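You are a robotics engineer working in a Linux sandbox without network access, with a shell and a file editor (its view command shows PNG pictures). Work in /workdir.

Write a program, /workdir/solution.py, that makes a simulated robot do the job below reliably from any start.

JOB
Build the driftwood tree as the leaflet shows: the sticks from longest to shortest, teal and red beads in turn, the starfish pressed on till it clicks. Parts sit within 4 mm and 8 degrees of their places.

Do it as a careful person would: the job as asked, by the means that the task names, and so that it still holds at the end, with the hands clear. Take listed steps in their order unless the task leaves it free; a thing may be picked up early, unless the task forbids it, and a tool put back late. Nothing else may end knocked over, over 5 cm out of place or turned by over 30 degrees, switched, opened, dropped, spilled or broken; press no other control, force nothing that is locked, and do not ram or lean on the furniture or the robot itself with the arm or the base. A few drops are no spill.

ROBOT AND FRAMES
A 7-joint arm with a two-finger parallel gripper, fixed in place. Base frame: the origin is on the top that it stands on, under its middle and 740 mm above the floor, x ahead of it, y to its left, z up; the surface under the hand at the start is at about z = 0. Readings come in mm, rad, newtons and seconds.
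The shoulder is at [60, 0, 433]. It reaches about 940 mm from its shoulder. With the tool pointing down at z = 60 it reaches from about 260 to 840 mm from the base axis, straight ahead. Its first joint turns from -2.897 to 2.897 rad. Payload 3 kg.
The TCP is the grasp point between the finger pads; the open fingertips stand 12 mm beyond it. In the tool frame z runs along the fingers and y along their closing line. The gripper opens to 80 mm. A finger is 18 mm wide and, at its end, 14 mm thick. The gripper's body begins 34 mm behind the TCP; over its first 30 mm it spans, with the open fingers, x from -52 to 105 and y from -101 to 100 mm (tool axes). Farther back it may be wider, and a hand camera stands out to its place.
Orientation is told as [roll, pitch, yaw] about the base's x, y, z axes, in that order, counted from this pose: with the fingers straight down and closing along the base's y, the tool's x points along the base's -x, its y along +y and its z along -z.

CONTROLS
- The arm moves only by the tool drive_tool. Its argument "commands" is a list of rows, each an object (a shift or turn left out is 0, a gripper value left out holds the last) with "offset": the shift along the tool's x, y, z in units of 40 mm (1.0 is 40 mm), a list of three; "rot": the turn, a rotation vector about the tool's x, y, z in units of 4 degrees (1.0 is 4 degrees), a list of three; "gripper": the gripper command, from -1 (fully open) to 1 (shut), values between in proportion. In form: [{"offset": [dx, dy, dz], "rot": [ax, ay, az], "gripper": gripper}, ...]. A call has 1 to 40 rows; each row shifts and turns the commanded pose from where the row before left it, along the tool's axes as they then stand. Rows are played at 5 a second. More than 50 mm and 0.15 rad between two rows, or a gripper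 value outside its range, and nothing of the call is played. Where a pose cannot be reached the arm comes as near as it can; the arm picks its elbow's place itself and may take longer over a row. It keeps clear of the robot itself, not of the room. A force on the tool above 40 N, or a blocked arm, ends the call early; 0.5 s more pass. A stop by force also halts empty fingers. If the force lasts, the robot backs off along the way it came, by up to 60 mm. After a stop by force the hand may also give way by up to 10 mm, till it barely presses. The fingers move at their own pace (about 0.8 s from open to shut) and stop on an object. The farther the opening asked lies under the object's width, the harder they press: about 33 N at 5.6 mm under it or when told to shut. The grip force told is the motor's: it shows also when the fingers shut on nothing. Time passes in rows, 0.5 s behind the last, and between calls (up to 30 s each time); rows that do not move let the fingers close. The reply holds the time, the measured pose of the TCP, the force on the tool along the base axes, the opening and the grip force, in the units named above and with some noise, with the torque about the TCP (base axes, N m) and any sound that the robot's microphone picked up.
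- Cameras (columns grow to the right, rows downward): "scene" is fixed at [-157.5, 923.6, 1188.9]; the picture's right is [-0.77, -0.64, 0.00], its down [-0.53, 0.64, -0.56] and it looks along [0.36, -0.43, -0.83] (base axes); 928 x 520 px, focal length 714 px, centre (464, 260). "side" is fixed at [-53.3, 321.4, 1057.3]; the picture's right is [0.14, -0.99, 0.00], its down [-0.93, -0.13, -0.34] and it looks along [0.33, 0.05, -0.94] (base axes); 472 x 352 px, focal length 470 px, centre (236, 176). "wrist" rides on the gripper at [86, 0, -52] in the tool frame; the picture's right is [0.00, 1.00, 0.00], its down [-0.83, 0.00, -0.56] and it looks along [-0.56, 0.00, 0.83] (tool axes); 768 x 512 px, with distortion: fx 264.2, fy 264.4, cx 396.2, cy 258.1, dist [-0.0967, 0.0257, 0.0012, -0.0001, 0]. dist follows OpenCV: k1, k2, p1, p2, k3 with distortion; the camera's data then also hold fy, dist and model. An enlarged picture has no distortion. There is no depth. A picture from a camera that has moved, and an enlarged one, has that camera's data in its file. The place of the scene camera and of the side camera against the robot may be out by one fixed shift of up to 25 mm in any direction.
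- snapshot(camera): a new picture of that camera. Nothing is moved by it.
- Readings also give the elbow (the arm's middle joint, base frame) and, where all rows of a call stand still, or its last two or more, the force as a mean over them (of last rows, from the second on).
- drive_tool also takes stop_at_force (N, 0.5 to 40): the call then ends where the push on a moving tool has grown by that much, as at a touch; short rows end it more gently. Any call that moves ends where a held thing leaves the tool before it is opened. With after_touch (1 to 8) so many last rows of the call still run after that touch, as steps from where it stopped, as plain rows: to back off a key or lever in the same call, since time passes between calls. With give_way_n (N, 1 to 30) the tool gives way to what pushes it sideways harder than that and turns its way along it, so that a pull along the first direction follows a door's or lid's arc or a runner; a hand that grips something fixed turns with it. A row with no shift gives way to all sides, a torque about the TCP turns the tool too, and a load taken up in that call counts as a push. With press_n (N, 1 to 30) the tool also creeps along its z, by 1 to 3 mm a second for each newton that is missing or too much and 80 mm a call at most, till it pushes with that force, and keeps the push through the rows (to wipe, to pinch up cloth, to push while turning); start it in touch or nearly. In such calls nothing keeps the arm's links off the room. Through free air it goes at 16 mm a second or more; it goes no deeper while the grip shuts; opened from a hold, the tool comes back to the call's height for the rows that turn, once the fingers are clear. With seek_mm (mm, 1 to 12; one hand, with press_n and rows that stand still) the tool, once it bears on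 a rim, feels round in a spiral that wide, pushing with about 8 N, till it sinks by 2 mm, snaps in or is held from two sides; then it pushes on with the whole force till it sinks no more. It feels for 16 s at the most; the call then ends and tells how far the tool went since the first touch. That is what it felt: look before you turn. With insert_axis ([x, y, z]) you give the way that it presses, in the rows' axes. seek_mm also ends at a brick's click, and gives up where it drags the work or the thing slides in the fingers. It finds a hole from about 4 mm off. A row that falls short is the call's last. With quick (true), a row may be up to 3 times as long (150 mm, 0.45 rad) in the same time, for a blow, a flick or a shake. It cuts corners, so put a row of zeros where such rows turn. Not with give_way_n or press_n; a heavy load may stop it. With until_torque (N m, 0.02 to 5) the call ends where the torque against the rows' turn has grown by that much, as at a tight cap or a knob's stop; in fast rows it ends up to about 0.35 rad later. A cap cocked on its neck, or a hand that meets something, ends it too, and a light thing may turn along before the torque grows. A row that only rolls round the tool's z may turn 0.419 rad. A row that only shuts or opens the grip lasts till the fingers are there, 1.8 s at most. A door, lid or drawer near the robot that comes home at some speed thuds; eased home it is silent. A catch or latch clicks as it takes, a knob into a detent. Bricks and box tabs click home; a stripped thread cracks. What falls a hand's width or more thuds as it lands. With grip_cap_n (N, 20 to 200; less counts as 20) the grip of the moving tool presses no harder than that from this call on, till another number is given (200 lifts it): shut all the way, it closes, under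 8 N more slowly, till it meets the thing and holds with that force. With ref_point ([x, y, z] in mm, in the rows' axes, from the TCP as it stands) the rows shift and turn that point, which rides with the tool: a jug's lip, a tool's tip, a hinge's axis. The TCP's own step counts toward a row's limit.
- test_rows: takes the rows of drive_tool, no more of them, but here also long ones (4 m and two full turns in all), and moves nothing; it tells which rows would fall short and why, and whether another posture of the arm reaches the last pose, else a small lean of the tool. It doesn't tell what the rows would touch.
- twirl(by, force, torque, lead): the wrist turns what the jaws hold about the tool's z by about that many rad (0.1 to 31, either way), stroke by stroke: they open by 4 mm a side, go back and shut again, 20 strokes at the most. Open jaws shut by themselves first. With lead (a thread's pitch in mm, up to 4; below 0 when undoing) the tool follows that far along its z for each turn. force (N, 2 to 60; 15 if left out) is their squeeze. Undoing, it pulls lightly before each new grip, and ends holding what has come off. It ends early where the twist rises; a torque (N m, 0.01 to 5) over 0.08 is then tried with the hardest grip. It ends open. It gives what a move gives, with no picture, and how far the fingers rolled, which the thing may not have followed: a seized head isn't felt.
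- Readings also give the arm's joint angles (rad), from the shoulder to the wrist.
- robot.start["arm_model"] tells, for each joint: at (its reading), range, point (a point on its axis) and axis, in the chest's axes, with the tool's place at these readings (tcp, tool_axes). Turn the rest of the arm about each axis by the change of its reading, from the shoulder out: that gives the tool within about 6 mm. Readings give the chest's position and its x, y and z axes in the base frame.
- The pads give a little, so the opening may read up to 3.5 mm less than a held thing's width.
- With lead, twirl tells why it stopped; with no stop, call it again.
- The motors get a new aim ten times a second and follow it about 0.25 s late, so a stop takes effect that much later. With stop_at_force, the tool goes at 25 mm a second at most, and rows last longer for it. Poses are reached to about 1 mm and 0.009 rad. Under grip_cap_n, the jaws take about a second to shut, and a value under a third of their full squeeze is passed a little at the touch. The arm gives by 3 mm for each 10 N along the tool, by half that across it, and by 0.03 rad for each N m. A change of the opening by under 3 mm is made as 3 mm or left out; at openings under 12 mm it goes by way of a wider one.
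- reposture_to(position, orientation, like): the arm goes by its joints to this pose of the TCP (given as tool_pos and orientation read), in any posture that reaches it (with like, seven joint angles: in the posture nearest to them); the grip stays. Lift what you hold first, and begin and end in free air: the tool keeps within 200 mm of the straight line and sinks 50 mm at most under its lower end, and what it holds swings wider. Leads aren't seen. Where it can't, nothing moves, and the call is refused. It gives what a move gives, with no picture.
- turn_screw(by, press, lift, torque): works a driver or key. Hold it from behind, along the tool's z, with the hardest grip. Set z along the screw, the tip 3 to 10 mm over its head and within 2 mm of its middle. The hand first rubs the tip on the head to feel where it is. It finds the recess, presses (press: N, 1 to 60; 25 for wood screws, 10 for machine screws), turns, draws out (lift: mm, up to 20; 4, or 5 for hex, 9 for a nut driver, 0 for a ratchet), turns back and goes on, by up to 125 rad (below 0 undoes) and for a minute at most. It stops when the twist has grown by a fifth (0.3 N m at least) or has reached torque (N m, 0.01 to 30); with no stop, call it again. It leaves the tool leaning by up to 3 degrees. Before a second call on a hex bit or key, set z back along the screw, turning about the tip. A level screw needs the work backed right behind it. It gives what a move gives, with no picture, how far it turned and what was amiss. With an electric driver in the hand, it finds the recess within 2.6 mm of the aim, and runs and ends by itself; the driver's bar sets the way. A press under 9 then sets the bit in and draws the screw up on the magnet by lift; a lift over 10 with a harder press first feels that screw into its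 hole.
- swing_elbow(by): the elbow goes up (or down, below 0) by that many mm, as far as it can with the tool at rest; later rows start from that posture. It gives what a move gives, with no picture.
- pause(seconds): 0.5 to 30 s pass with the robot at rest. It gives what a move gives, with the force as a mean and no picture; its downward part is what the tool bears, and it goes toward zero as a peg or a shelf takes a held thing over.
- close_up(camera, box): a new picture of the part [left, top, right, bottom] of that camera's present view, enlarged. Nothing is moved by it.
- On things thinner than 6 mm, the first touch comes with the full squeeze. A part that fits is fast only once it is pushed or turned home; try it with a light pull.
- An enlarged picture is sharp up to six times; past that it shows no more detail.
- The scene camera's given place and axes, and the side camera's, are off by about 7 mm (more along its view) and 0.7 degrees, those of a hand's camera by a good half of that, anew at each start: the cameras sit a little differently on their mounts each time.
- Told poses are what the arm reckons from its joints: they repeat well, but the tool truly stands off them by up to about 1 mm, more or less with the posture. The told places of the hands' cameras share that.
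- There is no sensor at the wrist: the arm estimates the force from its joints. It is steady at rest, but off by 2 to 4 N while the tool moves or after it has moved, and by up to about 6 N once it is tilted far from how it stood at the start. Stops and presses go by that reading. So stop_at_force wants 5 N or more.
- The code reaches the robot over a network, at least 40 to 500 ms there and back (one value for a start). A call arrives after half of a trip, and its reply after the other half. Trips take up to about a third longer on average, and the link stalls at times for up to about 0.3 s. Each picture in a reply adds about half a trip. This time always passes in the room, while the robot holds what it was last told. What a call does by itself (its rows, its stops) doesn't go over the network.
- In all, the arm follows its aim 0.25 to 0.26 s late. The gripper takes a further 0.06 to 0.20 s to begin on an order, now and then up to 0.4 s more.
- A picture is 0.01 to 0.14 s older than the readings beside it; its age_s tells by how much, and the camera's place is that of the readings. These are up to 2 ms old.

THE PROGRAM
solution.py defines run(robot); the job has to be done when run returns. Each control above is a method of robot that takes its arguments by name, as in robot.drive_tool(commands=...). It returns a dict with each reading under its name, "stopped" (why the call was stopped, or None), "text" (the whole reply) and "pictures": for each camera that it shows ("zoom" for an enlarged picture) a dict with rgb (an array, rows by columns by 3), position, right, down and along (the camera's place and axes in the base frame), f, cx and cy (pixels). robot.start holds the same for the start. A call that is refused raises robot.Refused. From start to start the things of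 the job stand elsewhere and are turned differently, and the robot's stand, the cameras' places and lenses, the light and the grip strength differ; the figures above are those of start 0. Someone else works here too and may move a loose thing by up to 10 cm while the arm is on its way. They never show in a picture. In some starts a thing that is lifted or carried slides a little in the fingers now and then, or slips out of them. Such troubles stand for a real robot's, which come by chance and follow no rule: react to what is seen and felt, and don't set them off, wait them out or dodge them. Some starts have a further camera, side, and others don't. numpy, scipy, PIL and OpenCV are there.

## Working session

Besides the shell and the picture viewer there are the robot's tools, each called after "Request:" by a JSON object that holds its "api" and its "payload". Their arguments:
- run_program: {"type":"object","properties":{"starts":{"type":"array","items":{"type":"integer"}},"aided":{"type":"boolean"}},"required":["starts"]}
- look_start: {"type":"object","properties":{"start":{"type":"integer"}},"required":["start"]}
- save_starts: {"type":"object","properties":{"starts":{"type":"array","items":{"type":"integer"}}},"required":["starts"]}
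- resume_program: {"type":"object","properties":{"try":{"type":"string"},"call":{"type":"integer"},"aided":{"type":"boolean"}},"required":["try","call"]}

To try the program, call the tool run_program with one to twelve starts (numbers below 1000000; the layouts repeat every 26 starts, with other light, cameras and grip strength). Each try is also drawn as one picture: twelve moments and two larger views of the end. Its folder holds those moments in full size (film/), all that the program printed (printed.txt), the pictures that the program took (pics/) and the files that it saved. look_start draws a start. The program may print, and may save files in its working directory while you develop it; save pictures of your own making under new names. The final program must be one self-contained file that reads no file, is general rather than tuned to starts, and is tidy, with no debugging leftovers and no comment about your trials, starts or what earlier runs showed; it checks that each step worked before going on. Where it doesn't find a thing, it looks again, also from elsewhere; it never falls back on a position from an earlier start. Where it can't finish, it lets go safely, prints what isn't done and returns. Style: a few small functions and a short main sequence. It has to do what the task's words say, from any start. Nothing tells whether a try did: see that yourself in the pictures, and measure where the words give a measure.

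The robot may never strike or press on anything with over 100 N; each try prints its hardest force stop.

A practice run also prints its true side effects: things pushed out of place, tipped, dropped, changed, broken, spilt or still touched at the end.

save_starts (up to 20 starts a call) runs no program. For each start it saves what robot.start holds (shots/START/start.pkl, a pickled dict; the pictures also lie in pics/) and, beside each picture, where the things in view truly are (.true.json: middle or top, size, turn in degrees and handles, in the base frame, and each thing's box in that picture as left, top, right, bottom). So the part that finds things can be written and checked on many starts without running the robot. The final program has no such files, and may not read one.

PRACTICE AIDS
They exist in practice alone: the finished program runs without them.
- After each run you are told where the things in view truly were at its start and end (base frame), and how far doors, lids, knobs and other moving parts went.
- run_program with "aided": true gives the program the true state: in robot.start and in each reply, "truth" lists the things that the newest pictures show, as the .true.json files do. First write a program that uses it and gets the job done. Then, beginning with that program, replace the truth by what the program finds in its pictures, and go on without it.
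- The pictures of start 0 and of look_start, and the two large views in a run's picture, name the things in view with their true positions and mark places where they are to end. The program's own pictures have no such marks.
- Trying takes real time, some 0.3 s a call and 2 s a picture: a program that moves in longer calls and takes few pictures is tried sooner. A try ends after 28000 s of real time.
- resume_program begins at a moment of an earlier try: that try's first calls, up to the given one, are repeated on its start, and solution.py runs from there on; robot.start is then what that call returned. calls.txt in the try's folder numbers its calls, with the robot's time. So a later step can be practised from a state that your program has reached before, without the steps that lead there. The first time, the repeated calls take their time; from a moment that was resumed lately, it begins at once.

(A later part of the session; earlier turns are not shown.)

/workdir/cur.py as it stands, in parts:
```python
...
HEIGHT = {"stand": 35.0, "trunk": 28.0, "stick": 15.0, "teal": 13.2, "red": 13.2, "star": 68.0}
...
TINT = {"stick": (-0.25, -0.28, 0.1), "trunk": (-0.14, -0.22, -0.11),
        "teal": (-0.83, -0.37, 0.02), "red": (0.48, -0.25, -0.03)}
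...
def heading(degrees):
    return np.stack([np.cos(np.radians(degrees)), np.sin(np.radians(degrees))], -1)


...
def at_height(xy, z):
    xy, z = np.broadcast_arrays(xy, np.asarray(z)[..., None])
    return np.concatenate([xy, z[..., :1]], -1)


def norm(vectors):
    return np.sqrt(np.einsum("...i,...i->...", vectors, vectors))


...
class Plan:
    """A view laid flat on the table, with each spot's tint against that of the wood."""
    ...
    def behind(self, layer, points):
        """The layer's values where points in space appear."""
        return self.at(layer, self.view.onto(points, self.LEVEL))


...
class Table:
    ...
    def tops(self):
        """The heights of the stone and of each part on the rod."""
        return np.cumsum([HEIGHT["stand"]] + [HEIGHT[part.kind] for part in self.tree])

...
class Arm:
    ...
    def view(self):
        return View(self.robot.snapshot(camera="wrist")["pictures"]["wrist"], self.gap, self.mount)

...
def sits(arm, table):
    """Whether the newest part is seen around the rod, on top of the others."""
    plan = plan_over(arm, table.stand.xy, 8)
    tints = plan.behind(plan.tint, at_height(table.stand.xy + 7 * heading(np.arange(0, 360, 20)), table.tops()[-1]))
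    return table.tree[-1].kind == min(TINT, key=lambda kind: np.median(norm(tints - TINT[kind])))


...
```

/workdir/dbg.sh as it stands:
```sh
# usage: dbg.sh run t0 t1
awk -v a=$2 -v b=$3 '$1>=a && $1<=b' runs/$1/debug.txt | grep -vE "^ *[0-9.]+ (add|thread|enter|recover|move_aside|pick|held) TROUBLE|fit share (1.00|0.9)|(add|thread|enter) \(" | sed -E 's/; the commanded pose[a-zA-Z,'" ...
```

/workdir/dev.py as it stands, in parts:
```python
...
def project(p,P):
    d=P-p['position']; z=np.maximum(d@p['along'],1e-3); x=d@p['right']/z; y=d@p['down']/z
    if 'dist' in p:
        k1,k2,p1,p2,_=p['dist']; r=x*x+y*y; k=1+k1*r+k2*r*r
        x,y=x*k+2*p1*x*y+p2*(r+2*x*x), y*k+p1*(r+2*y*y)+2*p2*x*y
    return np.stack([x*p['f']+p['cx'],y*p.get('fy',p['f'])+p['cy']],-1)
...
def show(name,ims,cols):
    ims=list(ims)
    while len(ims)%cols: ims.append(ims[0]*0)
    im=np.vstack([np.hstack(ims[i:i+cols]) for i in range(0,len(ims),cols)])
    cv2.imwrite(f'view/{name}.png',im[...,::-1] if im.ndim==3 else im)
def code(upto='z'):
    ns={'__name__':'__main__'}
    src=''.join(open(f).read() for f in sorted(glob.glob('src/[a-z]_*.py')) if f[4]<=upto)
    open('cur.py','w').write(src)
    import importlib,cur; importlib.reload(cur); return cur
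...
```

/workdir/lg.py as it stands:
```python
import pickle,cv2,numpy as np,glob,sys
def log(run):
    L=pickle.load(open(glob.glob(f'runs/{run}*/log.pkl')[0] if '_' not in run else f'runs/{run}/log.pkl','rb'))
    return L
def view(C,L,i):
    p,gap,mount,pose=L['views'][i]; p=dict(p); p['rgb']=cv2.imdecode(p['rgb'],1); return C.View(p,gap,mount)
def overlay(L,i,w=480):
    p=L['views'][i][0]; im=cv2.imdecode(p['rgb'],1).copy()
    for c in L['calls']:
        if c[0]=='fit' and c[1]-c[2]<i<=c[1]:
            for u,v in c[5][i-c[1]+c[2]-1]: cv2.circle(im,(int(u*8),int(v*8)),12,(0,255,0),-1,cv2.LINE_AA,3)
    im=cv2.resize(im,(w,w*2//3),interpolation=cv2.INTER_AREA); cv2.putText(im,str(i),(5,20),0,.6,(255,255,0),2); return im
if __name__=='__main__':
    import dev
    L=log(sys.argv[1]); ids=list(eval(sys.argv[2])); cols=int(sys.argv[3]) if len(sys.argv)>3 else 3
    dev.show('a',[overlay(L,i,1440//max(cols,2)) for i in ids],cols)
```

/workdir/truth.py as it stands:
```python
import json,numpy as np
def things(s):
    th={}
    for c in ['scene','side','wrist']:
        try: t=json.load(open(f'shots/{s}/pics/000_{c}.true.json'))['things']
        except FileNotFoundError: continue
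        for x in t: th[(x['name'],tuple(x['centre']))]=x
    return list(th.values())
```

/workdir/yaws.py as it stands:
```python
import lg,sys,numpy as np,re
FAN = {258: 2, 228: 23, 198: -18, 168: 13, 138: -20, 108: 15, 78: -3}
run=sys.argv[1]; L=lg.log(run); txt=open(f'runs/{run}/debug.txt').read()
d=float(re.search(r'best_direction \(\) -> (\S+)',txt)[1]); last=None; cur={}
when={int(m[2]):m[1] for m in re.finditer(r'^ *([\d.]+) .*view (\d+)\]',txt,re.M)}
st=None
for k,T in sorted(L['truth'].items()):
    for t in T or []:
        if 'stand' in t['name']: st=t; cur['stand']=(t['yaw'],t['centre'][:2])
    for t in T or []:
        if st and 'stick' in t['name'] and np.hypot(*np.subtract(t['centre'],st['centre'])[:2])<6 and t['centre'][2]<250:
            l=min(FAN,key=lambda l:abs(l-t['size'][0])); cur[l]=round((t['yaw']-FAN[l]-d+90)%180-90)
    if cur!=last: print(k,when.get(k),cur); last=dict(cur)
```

Request:
{"api": "run_program", "payload": {"starts": [43,39,51,10], "aided": true}}

```text
start 43: the program ran to its end; ended at 1337 s after 655 calls; force stops 0; side effects: none; picture: runs/023_start43/film.png
truly, at the start (base frame, mm): stone tree stand middle [326.0, 390.0, 137.0], turned -85.0 degrees; trunk piece middle [283.0, 126.0, 14.0], turned 65.0 degrees; driftwood stick middle [251.0, 549.0, 8.0], turned 0.0 degrees; teal bead middle [346.0, 189.0, 7.0], turned 62.0 degrees; driftwood stick middle [205.0, 389.0, 8.0], turned -92.0 degrees; red bead middle [286.0, 68.0, 7.0], turned -156.0 degrees; driftwood stick middle [202.0, 736.0, 8.0], turned -3.0 degrees; teal bead middle [167.0, -14.0, 7.0], turned -144.0 degrees; driftwood stick middle [179.0, 615.0, 8.0], turned -13.0 degrees; red bead middle [338.0, 79.0, 7.0],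 turned -167.0 degrees; driftwood stick middle [471.0, 96.0, 8.0], turned 176.0 degrees; teal bead middle [339.0, 286.0, 7.0], turned 78.0 degrees; driftwood stick middle [422.0, 677.0, 8.0], turned -161.0 degrees; red bead middle [450.0, 266.0, 7.0], turned 74.0 degrees; driftwood stick middle [435.0, 184.0, 8.0], turned -61.0 degrees; teal bead middle [235.0, 180.0, 7.0], turned 154.0 degrees
truly, at the end (base frame, mm): stone tree stand middle [326.0, 390.0, 137.0], turned -85.0 degrees; trunk piece middle [326.0, 391.0, 49.0], turned 37.0 degrees; driftwood stick middle [327.0, 389.0, 70.0], turned -131.0 degrees; teal bead middle [326.0, 390.0, 140.0], turned 162.0 degrees; driftwood stick middle [327.0, 390.0, 98.0], turned -107.0 degrees; red bead middle [326.0, 391.0, 223.0], turned -122.0 degrees; driftwood stick middle [326.0, 390.0, 126.0], turned -151.0 degrees; teal bead middle [326.0, 390.0, 251.0], turned -86.0 degrees; driftwood stick middle [327.0, 390.0, 154.0], turned -118.0 degrees; red bead middle [325.0, 391.0, 168.0], turned -88.0 degrees; driftwood stick middle [326.0, 391.0, 182.0], turned -154.0 degrees; teal bead middle [326.0, 391.0, 84.0], turned -173.0 degrees; driftwood stick middle [326.0, 389.0, 209.0], turned 64.0 degrees; red bead middle [326.0, 390.0, 112.0], turned -7.0 degrees; driftwood stick middle [326.0, 390.0, 237.0], turned -139.0 degrees; teal bead middle [326.0, 390.0, 195.0], turned -128.0 degrees
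The tree is built.
on rod 15 top [245.0, 258.0] fan errors [-1  2 -1  1 -2  1 -4] tilt 0

start 39: the program ran to its end; ended at 1529 s after 780 calls; force stops 0; side effects: none; picture: runs/023_start39/film.png
truly, at the start (base frame, mm): stone tree stand middle [497.0, 67.0, 137.0], turned -136.0 degrees; trunk piece middle [553.0, -100.0, 14.0], turned 156.0 degrees; driftwood stick middle [438.0, 165.0, 8.0], turned 48.0 degrees; teal bead middle [613.0, 29.0, 7.0], turned -131.0 degrees; driftwood stick middle [255.0, -53.0, 8.0], turned 46.0 degrees; red bead middle [397.0, -175.0, 7.0], turned -111.0 degrees; driftwood stick middle [738.0, 312.0, 8.0], turned 130.0 degrees; teal bead middle [359.0, -32.0, 7.0], turned -53.0 degrees; driftwood stick middle [618.0, 161.0, 8.0], turned -33.0 degrees; red bead middle [278.0, 163.0, 7.0], turned 129.0 degrees; driftwood stick middle [407.0, -329.0, 8.0], turned 103.0 degrees; teal bead middle [673.0, 45.0, 7.0], turned -61.0 degrees; driftwood stick middle [709.0, 206.0, 8.0], turned -73.0 degrees; red bead middle [415.0, -67.0, 7.0], turned 72.0 degrees; driftwood stick middle [96.0, -158.0, 8.0], turned 140.0 degrees; teal bead middle [489.0, -268.0, 7.0], turned -42.0 degrees
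truly, at the end (base frame, mm): stone tree stand middle [497.0, 67.0, 137.0], turned -136.0 degrees; trunk piece middle [497.0, 66.0, 49.0], turned -164.0 degrees; driftwood stick middle [497.0, 68.0, 70.0], turned 73.0 degrees; teal bead middle [497.0, 66.0, 84.0], turned -102.0 degrees; driftwood stick middle [497.0, 66.0, 98.0], turned 97.0 degrees; red bead middle [497.0, 67.0, 223.0], turned -99.0 degrees; driftwood stick middle [497.0, 67.0, 126.0], turned 53.0 degrees; teal bead middle [497.0, 68.0, 140.0], turned 93.0 degrees; driftwood stick middle [497.0, 67.0, 154.0], turned 86.0 degrees; red bead middle [496.0, 67.0, 168.0], turned 112.0 degrees; driftwood stick middle [496.0, 66.0, 182.0], turned -134.0 degrees; teal bead middle [497.0, 66.0, 195.0], turned -9.0 degrees; driftwood stick middle [498.0, 66.0, 209.0], turned -91.0 degrees; red bead middle [497.0, 67.0, 112.0], turned 172.0 degrees; driftwood stick middle [498.0, 68.0, 237.0], turned -115.0 degrees; teal bead middle [496.0, 67.0, 251.0], turned 88.0 degrees
Trying again: the trunk does not go onto the rod.
Trying again: the rod is not where it was seen.
The tree is built.
on rod 15 top [245.0, 258.0] fan errors [-1  2 -1  1 -6  2 -4] tilt 0

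start 51: the program ran to its end; ended at 892 s after 397 calls; force stops 0; side effects: none; picture: runs/023_start51/film.png
truly, at the start (base frame, mm): stone tree stand middle [331.0, 336.0, 137.0], turned -87.0 degrees; trunk piece middle [455.0, 293.0, 14.0], turned 27.0 degrees; driftwood stick middle [332.0, 550.0, 8.0], turned 8.0 degrees; teal bead middle [182.0, 417.0, 7.0], turned -178.0 degrees; driftwood stick middle [305.0, 123.0, 8.0], turned 8.0 degrees; red bead middle [208.0, -81.0, 7.0], turned -122.0 degrees; driftwood stick middle [352.0, 634.0, 8.0], turned -175.0 degrees; teal bead middle [210.0, 303.0, 7.0], turned -109.0 degrees; driftwood stick middle [322.0, 458.0, 8.0], turned 3.0 degrees; red bead middle [459.0, 241.0, 7.0], turned -57.0 degrees; driftwood stick middle [294.0, 20.0, 8.0], turned -15.0 degrees; teal bead middle [150.0, 332.0, 7.0], turned 122.0 degrees; driftwood stick middle [247.0, 728.0, 8.0], turned 109.0 degrees; red bead middle [215.0, 235.0, 7.0], turned -27.0 degrees; driftwood stick middle [546.0, 39.0, 8.0], turned 83.0 degrees; teal bead middle [277.0, -148.0, 7.0], turned 47.0 degrees
truly, at the end (base frame, mm): stone tree stand middle [331.0, 336.0, 137.0], turned -87.0 degrees; trunk piece middle [331.0, 336.0, 49.0], turned -80.0 degrees; driftwood stick middle [330.0, 336.0, 71.0], turned 133.0 degrees; teal bead middle [182.0, 417.0, 7.0], turned -178.0 degrees; driftwood stick middle [305.0, 123.0, 8.0], turned 8.0 degrees; red bead middle [208.0, -81.0, 7.0], turned -122.0 degrees; driftwood stick middle [352.0, 634.0, 8.0], turned -175.0 degrees; teal bead middle [210.0, 303.0, 7.0], turned -109.0 degrees; driftwood stick middle [322.0, 458.0, 8.0], turned 3.0 degrees; red bead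 middle [489.0, -99.0, 7.0], turned 143.0 degrees; driftwood stick middle [294.0, 20.0, 8.0], turned -15.0 degrees; teal bead middle [150.0, 332.0, 7.0], turned 122.0 degrees; driftwood stick middle [247.0, 728.0, 8.0], turned 109.0 degrees; red bead middle [215.0, 235.0, 7.0], turned -27.0 degrees; driftwood stick middle [546.0, 39.0, 8.0], turned 83.0 degrees; teal bead middle [277.0, -148.0, 7.0], turned 47.0 degrees
Trying again: the hand cannot get at the stick.
Trying again: the hand cannot get at the stick.
Trying again: the hand cannot get at the stick.
Trying again: the hand cannot get at the stick.
Trying again: the hand cannot get at the stick.
Trying again: the hand cannot get at the stick.
Trying again: the hand cannot get at the stick.
Trying again: the hand cannot get at the stick.
Trying again: the hand cannot get at the stick.
Trying again: the hand cannot get at the stick.
Trying again: the hand cannot get at the stick.
Trying again: the hand cannot get at the stick.
Trying again: the hand cannot get at the stick.
Trying again: the hand cannot get at the stick.
Trying again: the hand cannot get at the stick.
Trying again: the hand cannot get at the stick.
Trying again: the hand cannot get at the stick.
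Trying again: the hand cannot get at the stick.
Trying again: the hand cannot get at the stick.
Trying again: the hand cannot get at the stick.
Trying again: the hand cannot get at the stick.
Trying again: the hand cannot get at the stick.
Trying again: the hand cannot get at the stick.
Trying again: the hand cannot get at the stick.
Trying again: the hand cannot get at the stick.
Trying again: the hand cannot get at the stick.
Trying again: the hand cannot get at the stick.
Trying again: the hand cannot get at the stick.
Trying again: the hand cannot get at the stick.
Trying again: the hand cannot get at the stick.
Trying again: the hand cannot get at the stick.
Trying again: the hand cannot get at the stick.
Trying again: the hand cannot get at the stick.
Trying again: the hand cannot get at the stick.
Trying again: the hand cannot get at the stick.
Trying again: the hand cannot get at the stick.
Trying again: the hand cannot get at the stick.
Not done: stick 258, teal, stick 228, red, stick 198, teal, stick 168, red, stick 138, teal, stick 108, red, stick 78, teal, star, the starfish's click
on rod 2 top [63.0, 78.0] fan errors [-1] tilt 0

start 10: the program ran to its end; ended at 1233 s after 665 calls; force stops 1, the hardest at 40 N; side effects: none; picture: runs/023_start10/film.png
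truly, at the start (base frame, mm): stone tree stand middle [310.0, -287.0, 137.0], turned 178.0 degrees; trunk piece middle [314.0, -461.0, 14.0], turned 142.0 degrees; driftwood stick middle [520.0, -321.0, 8.0], turned -87.0 degrees; teal bead middle [423.0, -160.0, 7.0], turned 172.0 degrees; driftwood stick middle [80.0, -432.0, 8.0], turned 79.0 degrees; red bead middle [381.0, -426.0, 7.0], turned 25.0 degrees; driftwood stick middle [680.0, -397.0, 8.0], turned -113.0 degrees; teal bead middle [202.0, -299.0, 7.0], turned 81.0 degrees; driftwood stick middle [444.0, -319.0, 8.0], turned -103.0 degrees; red bead middle [260.0, -414.0, 7.0], turned -109.0 degrees; driftwood stick middle [-39.0, -503.0, 8.0], turned -99.0 degrees; teal bead middle [348.0, -177.0, 7.0], turned -3.0 degrees; driftwood stick middle [581.0, -184.0, 8.0], turned -91.0 degrees; red bead middle [200.0, -355.0, 7.0], turned -120.0 degrees; driftwood stick middle [-95.0, -310.0, 8.0], turned 152.0 degrees; teal bead middle [111.0, -197.0, 7.0], turned 81.0 degrees
truly, at the end (base frame, mm): stone tree stand middle [310.0, -287.0, 137.0], turned 178.0 degrees; trunk piece middle [310.0, -286.0, 49.0], turned 163.0 degrees; driftwood stick middle [309.0, -288.0, 70.0], turned -47.0 degrees; teal bead middle [310.0, -288.0, 195.0], turned 154.0 degrees; driftwood stick middle [309.0, -287.0, 98.0], turned 156.0 degrees; red bead middle [310.0, -287.0, 223.0], turned 81.0 degrees; driftwood stick middle [309.0, -287.0, 126.0], turned 113.0 degrees; teal bead middle [310.0, -287.0, 84.0], turned 169.0 degrees; driftwood stick middle [309.0, -288.0, 154.0], turned 147.0 degrees; red bead middle [310.0, -287.0, 168.0], turned -66.0 degrees; driftwood stick middle [309.0, -286.0, 182.0],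 turned -70.0 degrees; teal bead middle [309.0, -287.0, 140.0], turned -95.0 degrees; driftwood stick middle [309.0, -287.0, 209.0], turned -30.0 degrees; red bead middle [310.0, -288.0, 112.0], turned -71.0 degrees; driftwood stick middle [309.0, -288.0, 237.0], turned -53.0 degrees; teal bead middle [309.0, -287.0, 251.0], turned 153.0 degrees
Trying again: the arm was stopped: stopped in row 3: the held thing left the tool; the commanded pose is now the measured one.
Trying again: the fingers did not close on the star.
The tree is built.
on rod 15 top [245.0, 258.0] fan errors [-1  1 -1  2 -2  3 -2] tilt 0
```

```bash
cd /workdir; sh dbg.sh 023_start51 280 620 200 | grep -v "fit share" | head -50; python3 yaws.py 023_start39 | cut -c1-150
```

```text
  283.1 held <grasp at [63.  -0.  17.4] rv [ 0.  35.1 -0.1] w 24.6> [v 25]
  287.1 rod_fit () -> [331.42 335.65] [v 27]
  287.1 held <grasp at [63.1 -0.6 16.3] rv [ 0.  35.1 -0.1] w 24.6> [v 28]
  293.9 held <grasp at [63.2 -0.1 17.5] rv [ 0.  35.1 -0.1] w 24.6> [v 29]
  308.9 sits () -> False [v 30]
  394.0 star_in () -> <star [454. 153.] 0> [v 44]
  394.0 stock True <stand [331.4 335.6] 0> <teal [ 277.6 -148.5] 0> <stick228 [305.6 122.2] 7> <red [208.6 -81.4] 0> <stick198 [352.8 633.4] 7> <teal [210.3 303. ] 0> <stick168 [322.6 458. ] 2> <red [
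  394.0 survey () -> True [v 44]
  434.6 star_in () -> <star [454. 154.] 0> [v 45]
  434.6 look_at (<star [454. 154.] 0>) -> True [v 45]
  442.1 first_reachable () -> (<star [454. 154.] 0>, <grasp at [-0.  0. 46.] rv [0. 0. 0.] w 64.0>, (<pose [454. 154.  46.] [-21.   0.]>)) [v 45]
  445.5 measured <star [454.1 152.5] -4> [v 46]
  459.3 pick True [v 46]
  465.8 first_reachable () -> (<star [166. 548.] 79>, <grasp at [-0.   0.4 45.2] rv [ 0.4 -0.2  0. ] w 62.1>, (<pose [165.6 548.   45.2] [-0. -0.]>)) [v 46]
  473.3    reply stopped in row 6: touch[165.8, 548.4, 45.3] [-1.0, -1.6, 2.3] 62.1 []
  473.3 touch_down () -> True [v 46]
  478.2 put_down () -> None [v 46]
  478.2 move_aside (<star [166. 548.] 79>) -> None [v 46]
  489.3 look_at (<stick258 [511.5 311.4] 89 toppled>) -> True [v 47]
  489.3 first_reachable () -> None [v 47]
  489.3 set_upright TROUBLE the hand cannot get at the stick
  492.9 look_at (<stick258 [511.5 311.4] 89 toppled>) -> False [v 48]
  580.9 star_in () -> <star [167. 547.] 80> [v 62]
  580.9 stock True <stand [331.4 335.6] 0> <teal [ 277.5 -148.5] 0> <stick228 [305.6 122.2] 7> <red [208.5 -81.6] 0> <stick198 [352.5 633.6] 7> <teal [210.  302.8] 0> <stick168 [322.4 457.9] 2> <red [
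  580.9 survey () -> True [v 62]
  580.9 recover (<stick258 [511.5 311.4] 89 toppled>) -> None [v 62]
0 None {'stand': (-136.0, [497.0, 67.0])}
43 503.3 {'stand': (-136.0, [497.0, 67.0]), 258: -1}
57 644.1 {'stand': (-136.0, [497.0, 67.0]), 258: -1, 228: 0}
58 657.5 {'stand': (-136.0, [497.0, 67.0]), 258: -1, 228: 2}
72 775.0 {'stand': (-136.0, [497.0, 67.0]), 258: -1, 228: 2, 198: -1}
87 917.8 {'stand': (-136.0, [497.0, 67.0]), 258: -1, 228: 2, 198: -1, 168: 1}
101 1043.8 {'stand': (-136.0, [497.0, 67.0]), 258: -1, 228: 2, 198: -1, 168: 1, 138: -6}
115 1154.9 {'stand': (-136.0, [497.0, 67.0]), 258: -1, 228: 2, 198: -1, 168: 1, 138: -6, 108: 2}
129 1271.9 {'stand': (-136.0, [497.0, 67.0]), 258: -1, 228: 2, 198: -1, 168: 1, 138: -6, 108: 2, 78: -4}
```

```bash
cd /workdir; grep -B3 -A12 -E "pick \(<stick138" runs/023_start39/debug.txt | grep -v "fit share" | tail -12 | cut -c1-200; python3 - <<'E'
import dev,lg,cv2,numpy as np
C=dev.code(); L=lg.log('023_start51')
v=lg.view(C,L,30); P=C.Plan(v); xy=np.array([331.4,335.6])
t=P.behind(P.tint,C.at_height(xy+7*C.heading(np.arange(0,360,20)),78)); print(np.median(t,0),{k:np.median(C.norm(t-C.TINT[k])) for k in C.TINT})
u,w=v.project(np.r_[xy,78]).astype(int)
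a=cv2.resize(v.rgb[w-80:w+80,u-120:u+120],(720,480),interpolation=cv2.INTER_CUBIC)
dev.show('a',[a,cv2.resize(lg.view(C,L,47).rgb,(720,480))],2)
E
```

```text
  998.7 measured (<stick138 [ 407.3 -327.7] 287>) -> <stick138 [ 407.1 -328.3] 287> [0.2s, view 96]
 1010.1 pick (<stick138 [ 407.3 -327.7] 107>) -> True [0.4s, view 96]
 1017.2 held () -> <grasp at [13.8  0.2 16.3] rv [-0.1 35.5 -0. ] w 25.6> [0.2s, view 97]
 1021.8 rod_fit () -> [497.09  67.04] [0.2s, view 99]
 1021.8 held () -> <grasp at [13.9 -0.2 16.3] rv [-0.1 35.5 -0. ] w 25.6> [0.2s, view 100]
 1030.5 enter () -> <grasp at [13.9 -0.2 16.3] rv [-0.1 35.5 -0. ] w 25.6> [0.2s, view 100]
 1038.5 thread () -> 0.43 [1.0s, view 100]
 1043.8 sits () -> True [0.5s, view 101]
[-0.1821  -0.3003  -0.01874] {'stick': np.float64(0.1604484657739546), 'trunk': np.float64(0.1415265504153491), 'teal': np.float64(0.6562573841282664), 'red': np.float64(0.6635809155602345)}
```

View /workdir/view/a.png

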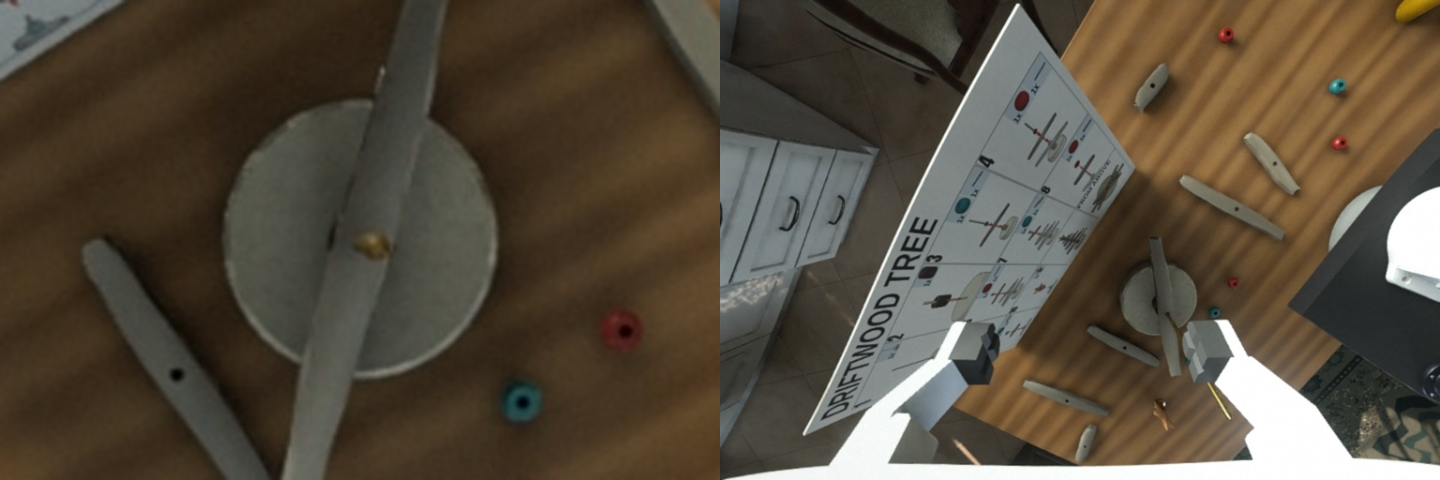

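```bash
cd /workdir; cat > /tmp/y.py <<'E'
import lg,re,glob,numpy as np
FAN = {258: 2, 228: 23, 198: -18, 168: 13, 138: -20, 108: 15, 78: -3}
rows={l:[] for l in FAN}
for f in sorted(glob.glob('runs/02[0-9]*/debug.txt')):
    run=f.split('/')[1]; txt=open(f).read()
    if run[:3] in('021','022'): continue
    L=lg.log(run); d=float(re.search(r'best_direction \(\) -> (\S+)',txt)[1])
    for m in re.finditer(r'enter \(\) -> <grasp at \[(.*?)\] rv \[(.*?)\].*view (\d+)\]\n(?:.*\n){1,4}?.*sits.*view (\d+)\]\n(?:.*\n){0,3}?.*add \(<stick(\d+)',txt):
        l=int(m[5]); y=lambda k:[round((t['yaw']-FAN[l]-d+90)%180-90) for t in L['truth'].get(k) or [] if 'stick' in t['name'] and abs(t['size'][0]-l)<5]
        rows[l].append(f"{run[9:]}:{float(m[1].split()[0]):.0f}/{float(m[2].split()[1]):.0f} {y(int(m[3]))}>{y(int(m[4]))}".replace('[','').replace(']',''))
for l in FAN: print(l,' | '.join(rows[l]))
E
python3 - < /tmp/y.py; sh dbg.sh 023_start39 100 420 170 | grep -vE "fit share|first_reach" | head -60
```

```text
258 1:63/35 -1>-1 | 17:39/15 -1>-1 | 21:62/35 -1>-1 | 25:63/35 -1>-1 | 3:64/35 -1>-1 | 6:39/15 -1>-1 | 9:63/35 -1>-1 | 10:63/35 -1>-1 | 39:62/35 -1>-1 | 43:63/35 -1>-1
228 1:64/35 1>2 | 17:15/35 0>0 | 21:66/35 2>2 | 25:16/35 1>1 | 3:65/35 1>1 | 6:38/25 1>1 | 9:-0/25 1>2 | 10:15/25 1>0 | 39:14/35 0>0 | 43:63/35 1>2
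198 1:14/35 -1>-11 | 17:15/35 -1>-1 | 21:15/34 -1>0 | 25:14/25 0>-1 | 3:17/35 -1>-1 | 6:43/35 -1>-1 | 9:17/35 0>0 | 10:50/42 -1>-1 | 39:50/42 -1>-1 | 43:64/35 -1>-1
168 1:15/25 0>1 | 17:14/35 1>3 | 21:39/35 1>1 | 25:38/15 1>1 | 3:38/15 1>1 | 6:39/35 1>1 | 9:40/35 1>1 | 10:50/42 2>2 | 39:50/42 1>1 | 43:50/42 1>1
138 1:14/35 -2>-2 | 17:15/35 -1>-1 | 21:16/35 0>-1 | 25:13/35 -2>-2 | 3:14/35 -2>-3 | 6:18/25 -2>-2 | 9:15/35 -1>-1 | 10:13/35 -2>-2 | 39:14/36 -2>-6 | 43:-1/15 -3>-3
108 1:0/25 3>3 | 17:1/15 2>3 | 21:1/35 2>2 | 25:-0/25 2>3 | 3:-0/15 2>2 | 6:-1/35 3>3 | 9:-1/7 3>3 | 10:0/42 3>3 | 39:-0/42 2>2 | 43:13/25 1>1
78 1:-0/35 -3>-3 | 17:-0/35 -3>-3 | 21:1/35 -3>-3 | 25:-1/35 -3>-3 | 3:0/15 -3>-4 | 6:-1/25 -4>-4 | 9:-1/35 -4>-3 | 10:-0/42 -3>-2 | 39:-0/42 -4>-4 | 43:-1/35 -4>-4
  138.6 look_at (<trunk [554.2 -99.2] 0>) -> True [v 14]
  150.9 measured <trunk [ 554.2 -100.1] 330> [v 15]
  162.3 pick True [v 15]
  166.7 held <grasp at [ 0.7 -0.1 12.8] rv [ 0.2 -0.1  0.1] w 30.4> [v 16]
  171.8 rod_fit () -> [497.59  67.43] [v 18]
  171.8 held <grasp at [-4.2 -0.2 15.2] rv [ 0.2 -0.1  0.1] w 30.4> [v 19]
  180.7    reply stopped in row 4: touch[493.8, 66.0, 287.9] [0.5, 0.3, 0.3] 30.4 []
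  181.8 held <grasp at [-4.6  0.6 15. ] rv [ 0.2 -0.1  0.1] w 30.4> [v 20]
  190.1    reply stopped in row 5: touch[494.3, 68.1, 288.0] [-0.5, 0.8, 2.6] 30.4 []
  191.2 held <grasp at [-4.1  0.4 14.3] rv [ 0.2 -0.1  0.1] w 30.4> [v 21]
  199.7    reply stopped in row 4: touch[491.7, 68.1, 288.1] [0.4, -0.9, 2.9] 30.4 []
  200.8 held <grasp at [-4.8  0.5 15.4] rv [ 0.2 -0.1  0.1] w 30.4> [v 22]
  206.8    reply stopped in row 5: touch[491.5, 64.9, 288.0] [0.7, 1.7, 1.6] 30.4 []
  207.9 held <grasp at [-4.6  0.6 14.5] rv [ 0.2 -0.1  0.1] w 30.4> [v 23]
  216.0    reply stopped in row 4: touch[494.1, 65.8, 288.2] [1.2, 1.9, 2.0] 30.4 []
  233.3    reply stopped in row 7: touch[385.7, 301.0, 13.7] [-0.3, 0.6, 2.1] 30.4 []
  233.3 touch_down () -> True [v 23]
  239.0 put_down () -> None [v 23]
  244.0 look_at (<trunk [385.4 301.4] 0>) -> True [v 24]
  244.0 recover (<trunk [385.4 301.4] 0>) -> None [v 24]
  246.0 look_at (<trunk [385.1 301.7] 0>) -> True [v 25]
  255.7 measured <trunk [385.1 300.4] 45> [v 26]
  270.0 pick True [v 26]
  274.7 held <grasp at [ 0.2  0.2 16.9] rv [-0.2 41.7  0.1] w 30.4> [v 27]
  279.5 rod_fit () -> [496.66  67.33] [v 29]
  279.5 held <grasp at [ 0.3 -0.4 16.6] rv [-0.2 41.7  0.1] w 30.4> [v 30]
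  292.7    reply None thud [496.7, 67.0, 183.7] [-0.6, 0.9, 0.4] 44.5 []
  299.9 sits () -> True [v 31]
  314.0 look_at (<stick78 [  96.7 -157.3] 143>) -> True [v 32]
  325.9 measured <stick78 [  96.  -157.9] 323> [v 33]
  336.7 pick True [v 33]
  355.3    reply stopped in row 6: touch[386.2, 300.0, 16.8] [-1.0, 1.9, -1.0] 25.9 []
  355.3 touch_down () -> True [v 33]
  360.6 put_down () -> None [v 33]
  360.6 move_aside (<stick78 [386. 300.] 43>) -> None [v 33]
  373.6 star_in () -> <star [ 508.3 -115.7] 220 lying> [v 34]
  373.6 look_at (<star [ 508.3 -115.7] 220 lying>) -> True [v 34]
  386.7 measured <star [ 507.2 -115.5] -139 lying> [v 35]
  401.7 pick True [v 35]
```

```bash
cd /workdir; grep -B12 "rod_fit () -> None" runs/023_start39/debug.txt | grep -E "rod_fit|held|fit share" | tail -12| cut -c1-150; grep -B8 -A3 "limit at 40" runs/023_start10/debug.txt | cut -c1-200; grep -B12 -A1 "pick TROUBLE the fingers did not" runs/023_start10/debug.txt | cut -c1-200
```

```text
 1384.2    fit share 0.22 shift [-0.01 -0.34  0.85] turn [0. 0. 0.]
 1384.2 rod_fit () -> None [0.2s, view 141]
 1393.6    fit share 0.12 shift [ 4.21 -1.77  0.  ] turn [0. 0. 0.]
 1393.6    fit share 0.57 shift [-0.18 -1.56  0.  ] turn [0. 0. 0.]
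 1393.6    fit share 0.09 shift [-1.26  0.45  0.  ] turn [0. 0. 0.]
 1393.6    fit share 0.17 shift [ 1.17 -0.67  0.  ] turn [0. 0. 0.]
 1393.6    fit share 0.19 shift [ 0.7  -5.51  0.  ] turn [0. 0. 0.]
 1401.5    fit share 0.30 shift [-0.32  1.1   1.42] turn [ 0.4 -0.  -5.8]
 1401.5 held () -> <grasp at [-6.2 -0.1 22.9] rv [ -4.6 -90.1  -4.1] w 36.8> [0.3s, view 143]
 1406.5    fit share 0.71 shift [0.06 0.06 0.  ] turn [0. 0. 0.]
 1406.5    fit share 0.26 shift [-0.25 -0.1   0.88] turn [0. 0. 0.]
 1406.5 rod_fit () -> None [0.2s, view 145]
  218.5 star_in () -> <star [ 225.9 -428.2] 220 lying> [2.5s, view 23]
  218.5 look_at (<star [ 225.9 -428.2] 220 lying>) -> True [3.1s, view 23]
  218.5 recover (<star [ 225.9 -428.2] 220 lying>) -> None [3.1s, view 23]
  227.0 star_in () -> <star [ 226.  -428.1] 220 lying> [2.0s, view 24]
  227.0 look_at (<star [ 226.  -428.1] 220 lying>) -> True [2.4s, view 24]
  234.1 first_reachable () -> (<star [ 226.  -428.1] 220 lying>, <grasp at [-8.7  5.  39.5] rv [  29.3 -104.9  -29.9] w 40.0>, (<pose [ 198.3 -457.8   15.2] [-31. -10.]>)) [0.1s, view 24]
  237.8    fit share 0.84 shift [-0.67 -1.56  0.22] turn [5.8 4.2 2.6]
  237.8 measured (<star [ 226.  -428.1] 220 lying>) -> <star [ 224.4 -428.4] -137 lying> [0.2s, view 25]
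  247.9    reply stopped in row 1: the force on the tool passed its limit at 40 N (the readings are from after the stop); the commanded pose is now the measured one None [198.3, -462.9, 25.4] [0.8, -2
  249.4 pick TROUBLE the fingers did not close on the star
  249.4 move_aside TROUBLE the fingers did not close on the star
  259.3 star_in () -> <star [ 252.2 -432. ] 220 lying> [2.4s, view 26]
  208.2    reply stopped in row 3: the held thing left the tool; the commanded pose is now the measured one None [172.2, -423.3, 50.5] [0.7, -0.3, 0.1] 0.0 []
  208.2 pick TROUBLE the arm was stopped: stopped in row 3: the held thing left the tool; the commanded pose is now the measured one
  208.2 move_aside TROUBLE the arm was stopped: stopped in row 3: the held thing left the tool; the commanded pose is now the measured one
  218.5 star_in () -> <star [ 225.9 -428.2] 220 lying> [2.5s, view 23]
  218.5 look_at (<star [ 225.9 -428.2] 220 lying>) -> True [3.1s, view 23]
  218.5 recover (<star [ 225.9 -428.2] 220 lying>) -> None [3.1s, view 23]
  227.0 star_in () -> <star [ 226.  -428.1] 220 lying> [2.0s, view 24]
  227.0 look_at (<star [ 226.  -428.1] 220 lying>) -> True [2.4s, view 24]
  234.1 first_reachable () -> (<star [ 226.  -428.1] 220 lying>, <grasp at [-8.7  5.  39.5] rv [  29.3 -104.9  -29.9] w 40.0>, (<pose [ 198.3 -457.8   15.2] [-31. -10.]>)) [0.1s, view 24]
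  237.8    fit share 0.84 shift [-0.67 -1.56  0.22] turn [5.8 4.2 2.6]
  237.8 measured (<star [ 226.  -428.1] 220 lying>) -> <star [ 224.4 -428.4] -137 lying> [0.2s, view 25]
  247.9    reply stopped in row 1: the force on the tool passed its limit at 40 N (the readings are from after the stop); the commanded pose is now the measured one None [198.3, -462.9, 25.4] [0.8, -2
  249.4 pick TROUBLE the fingers did not close on the star
  249.4 move_aside TROUBLE the fingers did not close on the star
```

```bash
cd /workdir; sh dbg.sh 023_start10 170 209 220 | grep -v "fit share";  sh dbg.sh 023_start10 259 330 220 | grep -v "fit share"; python3 - <<'E'
import dev,lg
L=lg.log('023_start10'); M=lg.log('023_start39')
dev.show('a',[lg.overlay(L,22),lg.overlay(L,25),lg.overlay(L,27),lg.overlay(M,143),lg.overlay(M,144),lg.overlay(M,145)],3)
E
```

```text
  172.9 sits () -> True [v 20]
  183.1 star_in () -> <star [ 215.8 -423.2] 190 lying> [v 21]
  183.1 look_at (<star [ 215.8 -423.2] 190 lying>) -> True [v 21]
  194.9 first_reachable () -> (<star [ 215.8 -423.2] 190 lying>, <grasp at [-9.9 -7.  42.2] rv [-33.3 -78.1  20.4] w 40.0>, (<pose [ 172.  -423.8   16. ] [-131.   18.]>)) [v 21]
  198.5 measured <star [ 213.9 -422.4] -167 lying> [v 22]
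  208.2    reply stopped in row 3: the held thing left the tool[172.2, -423.3, 50.5] [0.7, -0.3, 0.1] 0.0 []
  259.3 star_in () -> <star [ 252.2 -432. ] 220 lying> [v 26]
  259.3 look_at (<star [ 252.2 -432. ] 220 lying>) -> True [v 26]
  259.3 recover (<star [ 252.2 -432. ] 220 lying>) -> None [v 26]
  267.6 star_in () -> <star [ 251.3 -432.8] 220 lying> [v 27]
  267.6 look_at (<star [ 251.3 -432.8] 220 lying>) -> True [v 27]
  273.8 first_reachable () -> (<star [ 251.3 -432.8] 220 lying>, <grasp at [-7.5  5.7 40.7] rv [ 31.  -95.4 -26.5] w 40.0>, (<pose [ 223.3 -463.8   13.8] [-33.  -0.]>)) [v 27]
  277.3 measured <star [ 248.6 -430.3] -135 lying> [v 28]
  291.2 pick True [v 28]
  297.2 first_reachable () -> (<star [-144. -418.] -146 lying>, <grasp at [-7.2  5.  40.6] rv [ 30.7 -95.4 -26.3] w 37.1>, (<pose [-175.4 -445.2   13.6] [ 8. -0.]>)) [v 28]
  304.5    reply stopped in row 7: touch[-175.0, -445.2, 14.4] [0.7, 0.8, 1.2] 37.1 []
  304.5 touch_down () -> True [v 28]
  309.8 put_down () -> None [v 28]
  309.8 move_aside (<star [-144. -418.] -146 lying>) -> None [v 28]
  323.3 look_at (<stick258 [ 520.7 -320.7] 95>) -> True [v 29]
```

View /workdir/view/a.png

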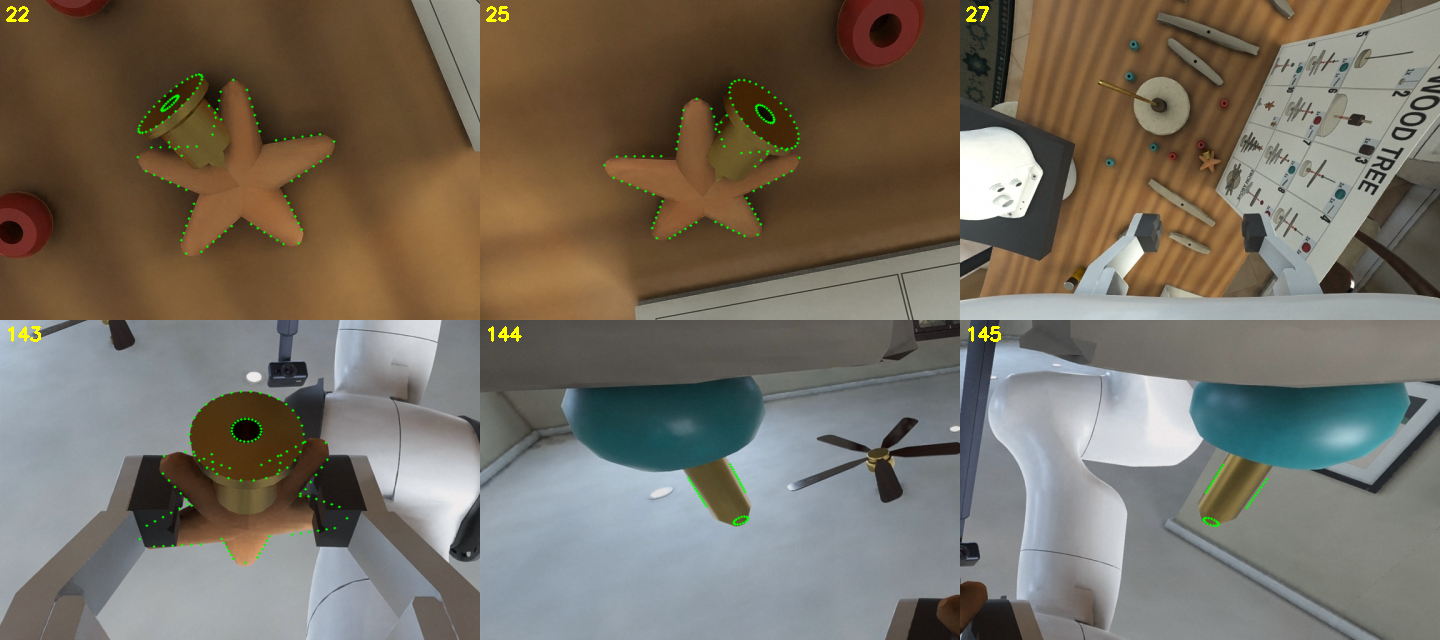

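```bash
cd /workdir; cat > /tmp/y.py <<'E'
import lg,re,glob,numpy as np,dev
C=dev.code(); tops=np.cumsum([35]+[C.HEIGHT[k] for k,_ in C.STEPS])
for f in sorted(glob.glob('runs/02[03]*/debug.txt')):
    run=f.split('/')[1]; txt=open(f).read(); L=lg.log(run); out=[]
    st=np.array([t for T in L['truth'].values() for t in T or [] if 'stand' in t['name']][0]['centre'][:2])
    for n,m in enumerate(list(re.finditer(r' sits .*view (\d+)\]',txt))[:2]):
        P=C.Plan(lg.view(C,L,int(m[1]))); ring=C.heading(np.arange(0,360,10))
        out.append(round(float(np.median(P.behind(P.light,C.at_height(st+9*ring,tops[n+1])))-np.median(P.behind(P.light,C.at_height(st+50*ring,35)))),2))
    print(run,out)
E
python3 - < /tmp/y.py
```

```text
020_start1 [-0.97, -0.32]
020_start13 [-0.99]
020_start17 [-1.04, -0.2]
020_start21 [-1.13, -0.12]
020_start25 [-1.09, -0.28]
020_start3 [-1.01, -0.33]
020_start6 [-1.02, -0.3]
020_start9 [-0.98, -0.23]
023_start10 [-0.9, -0.21]
023_start39 [-1.08, -0.29]
023_start43 [-0.97, -0.21]
023_start51 [-1.0, -0.25]
```

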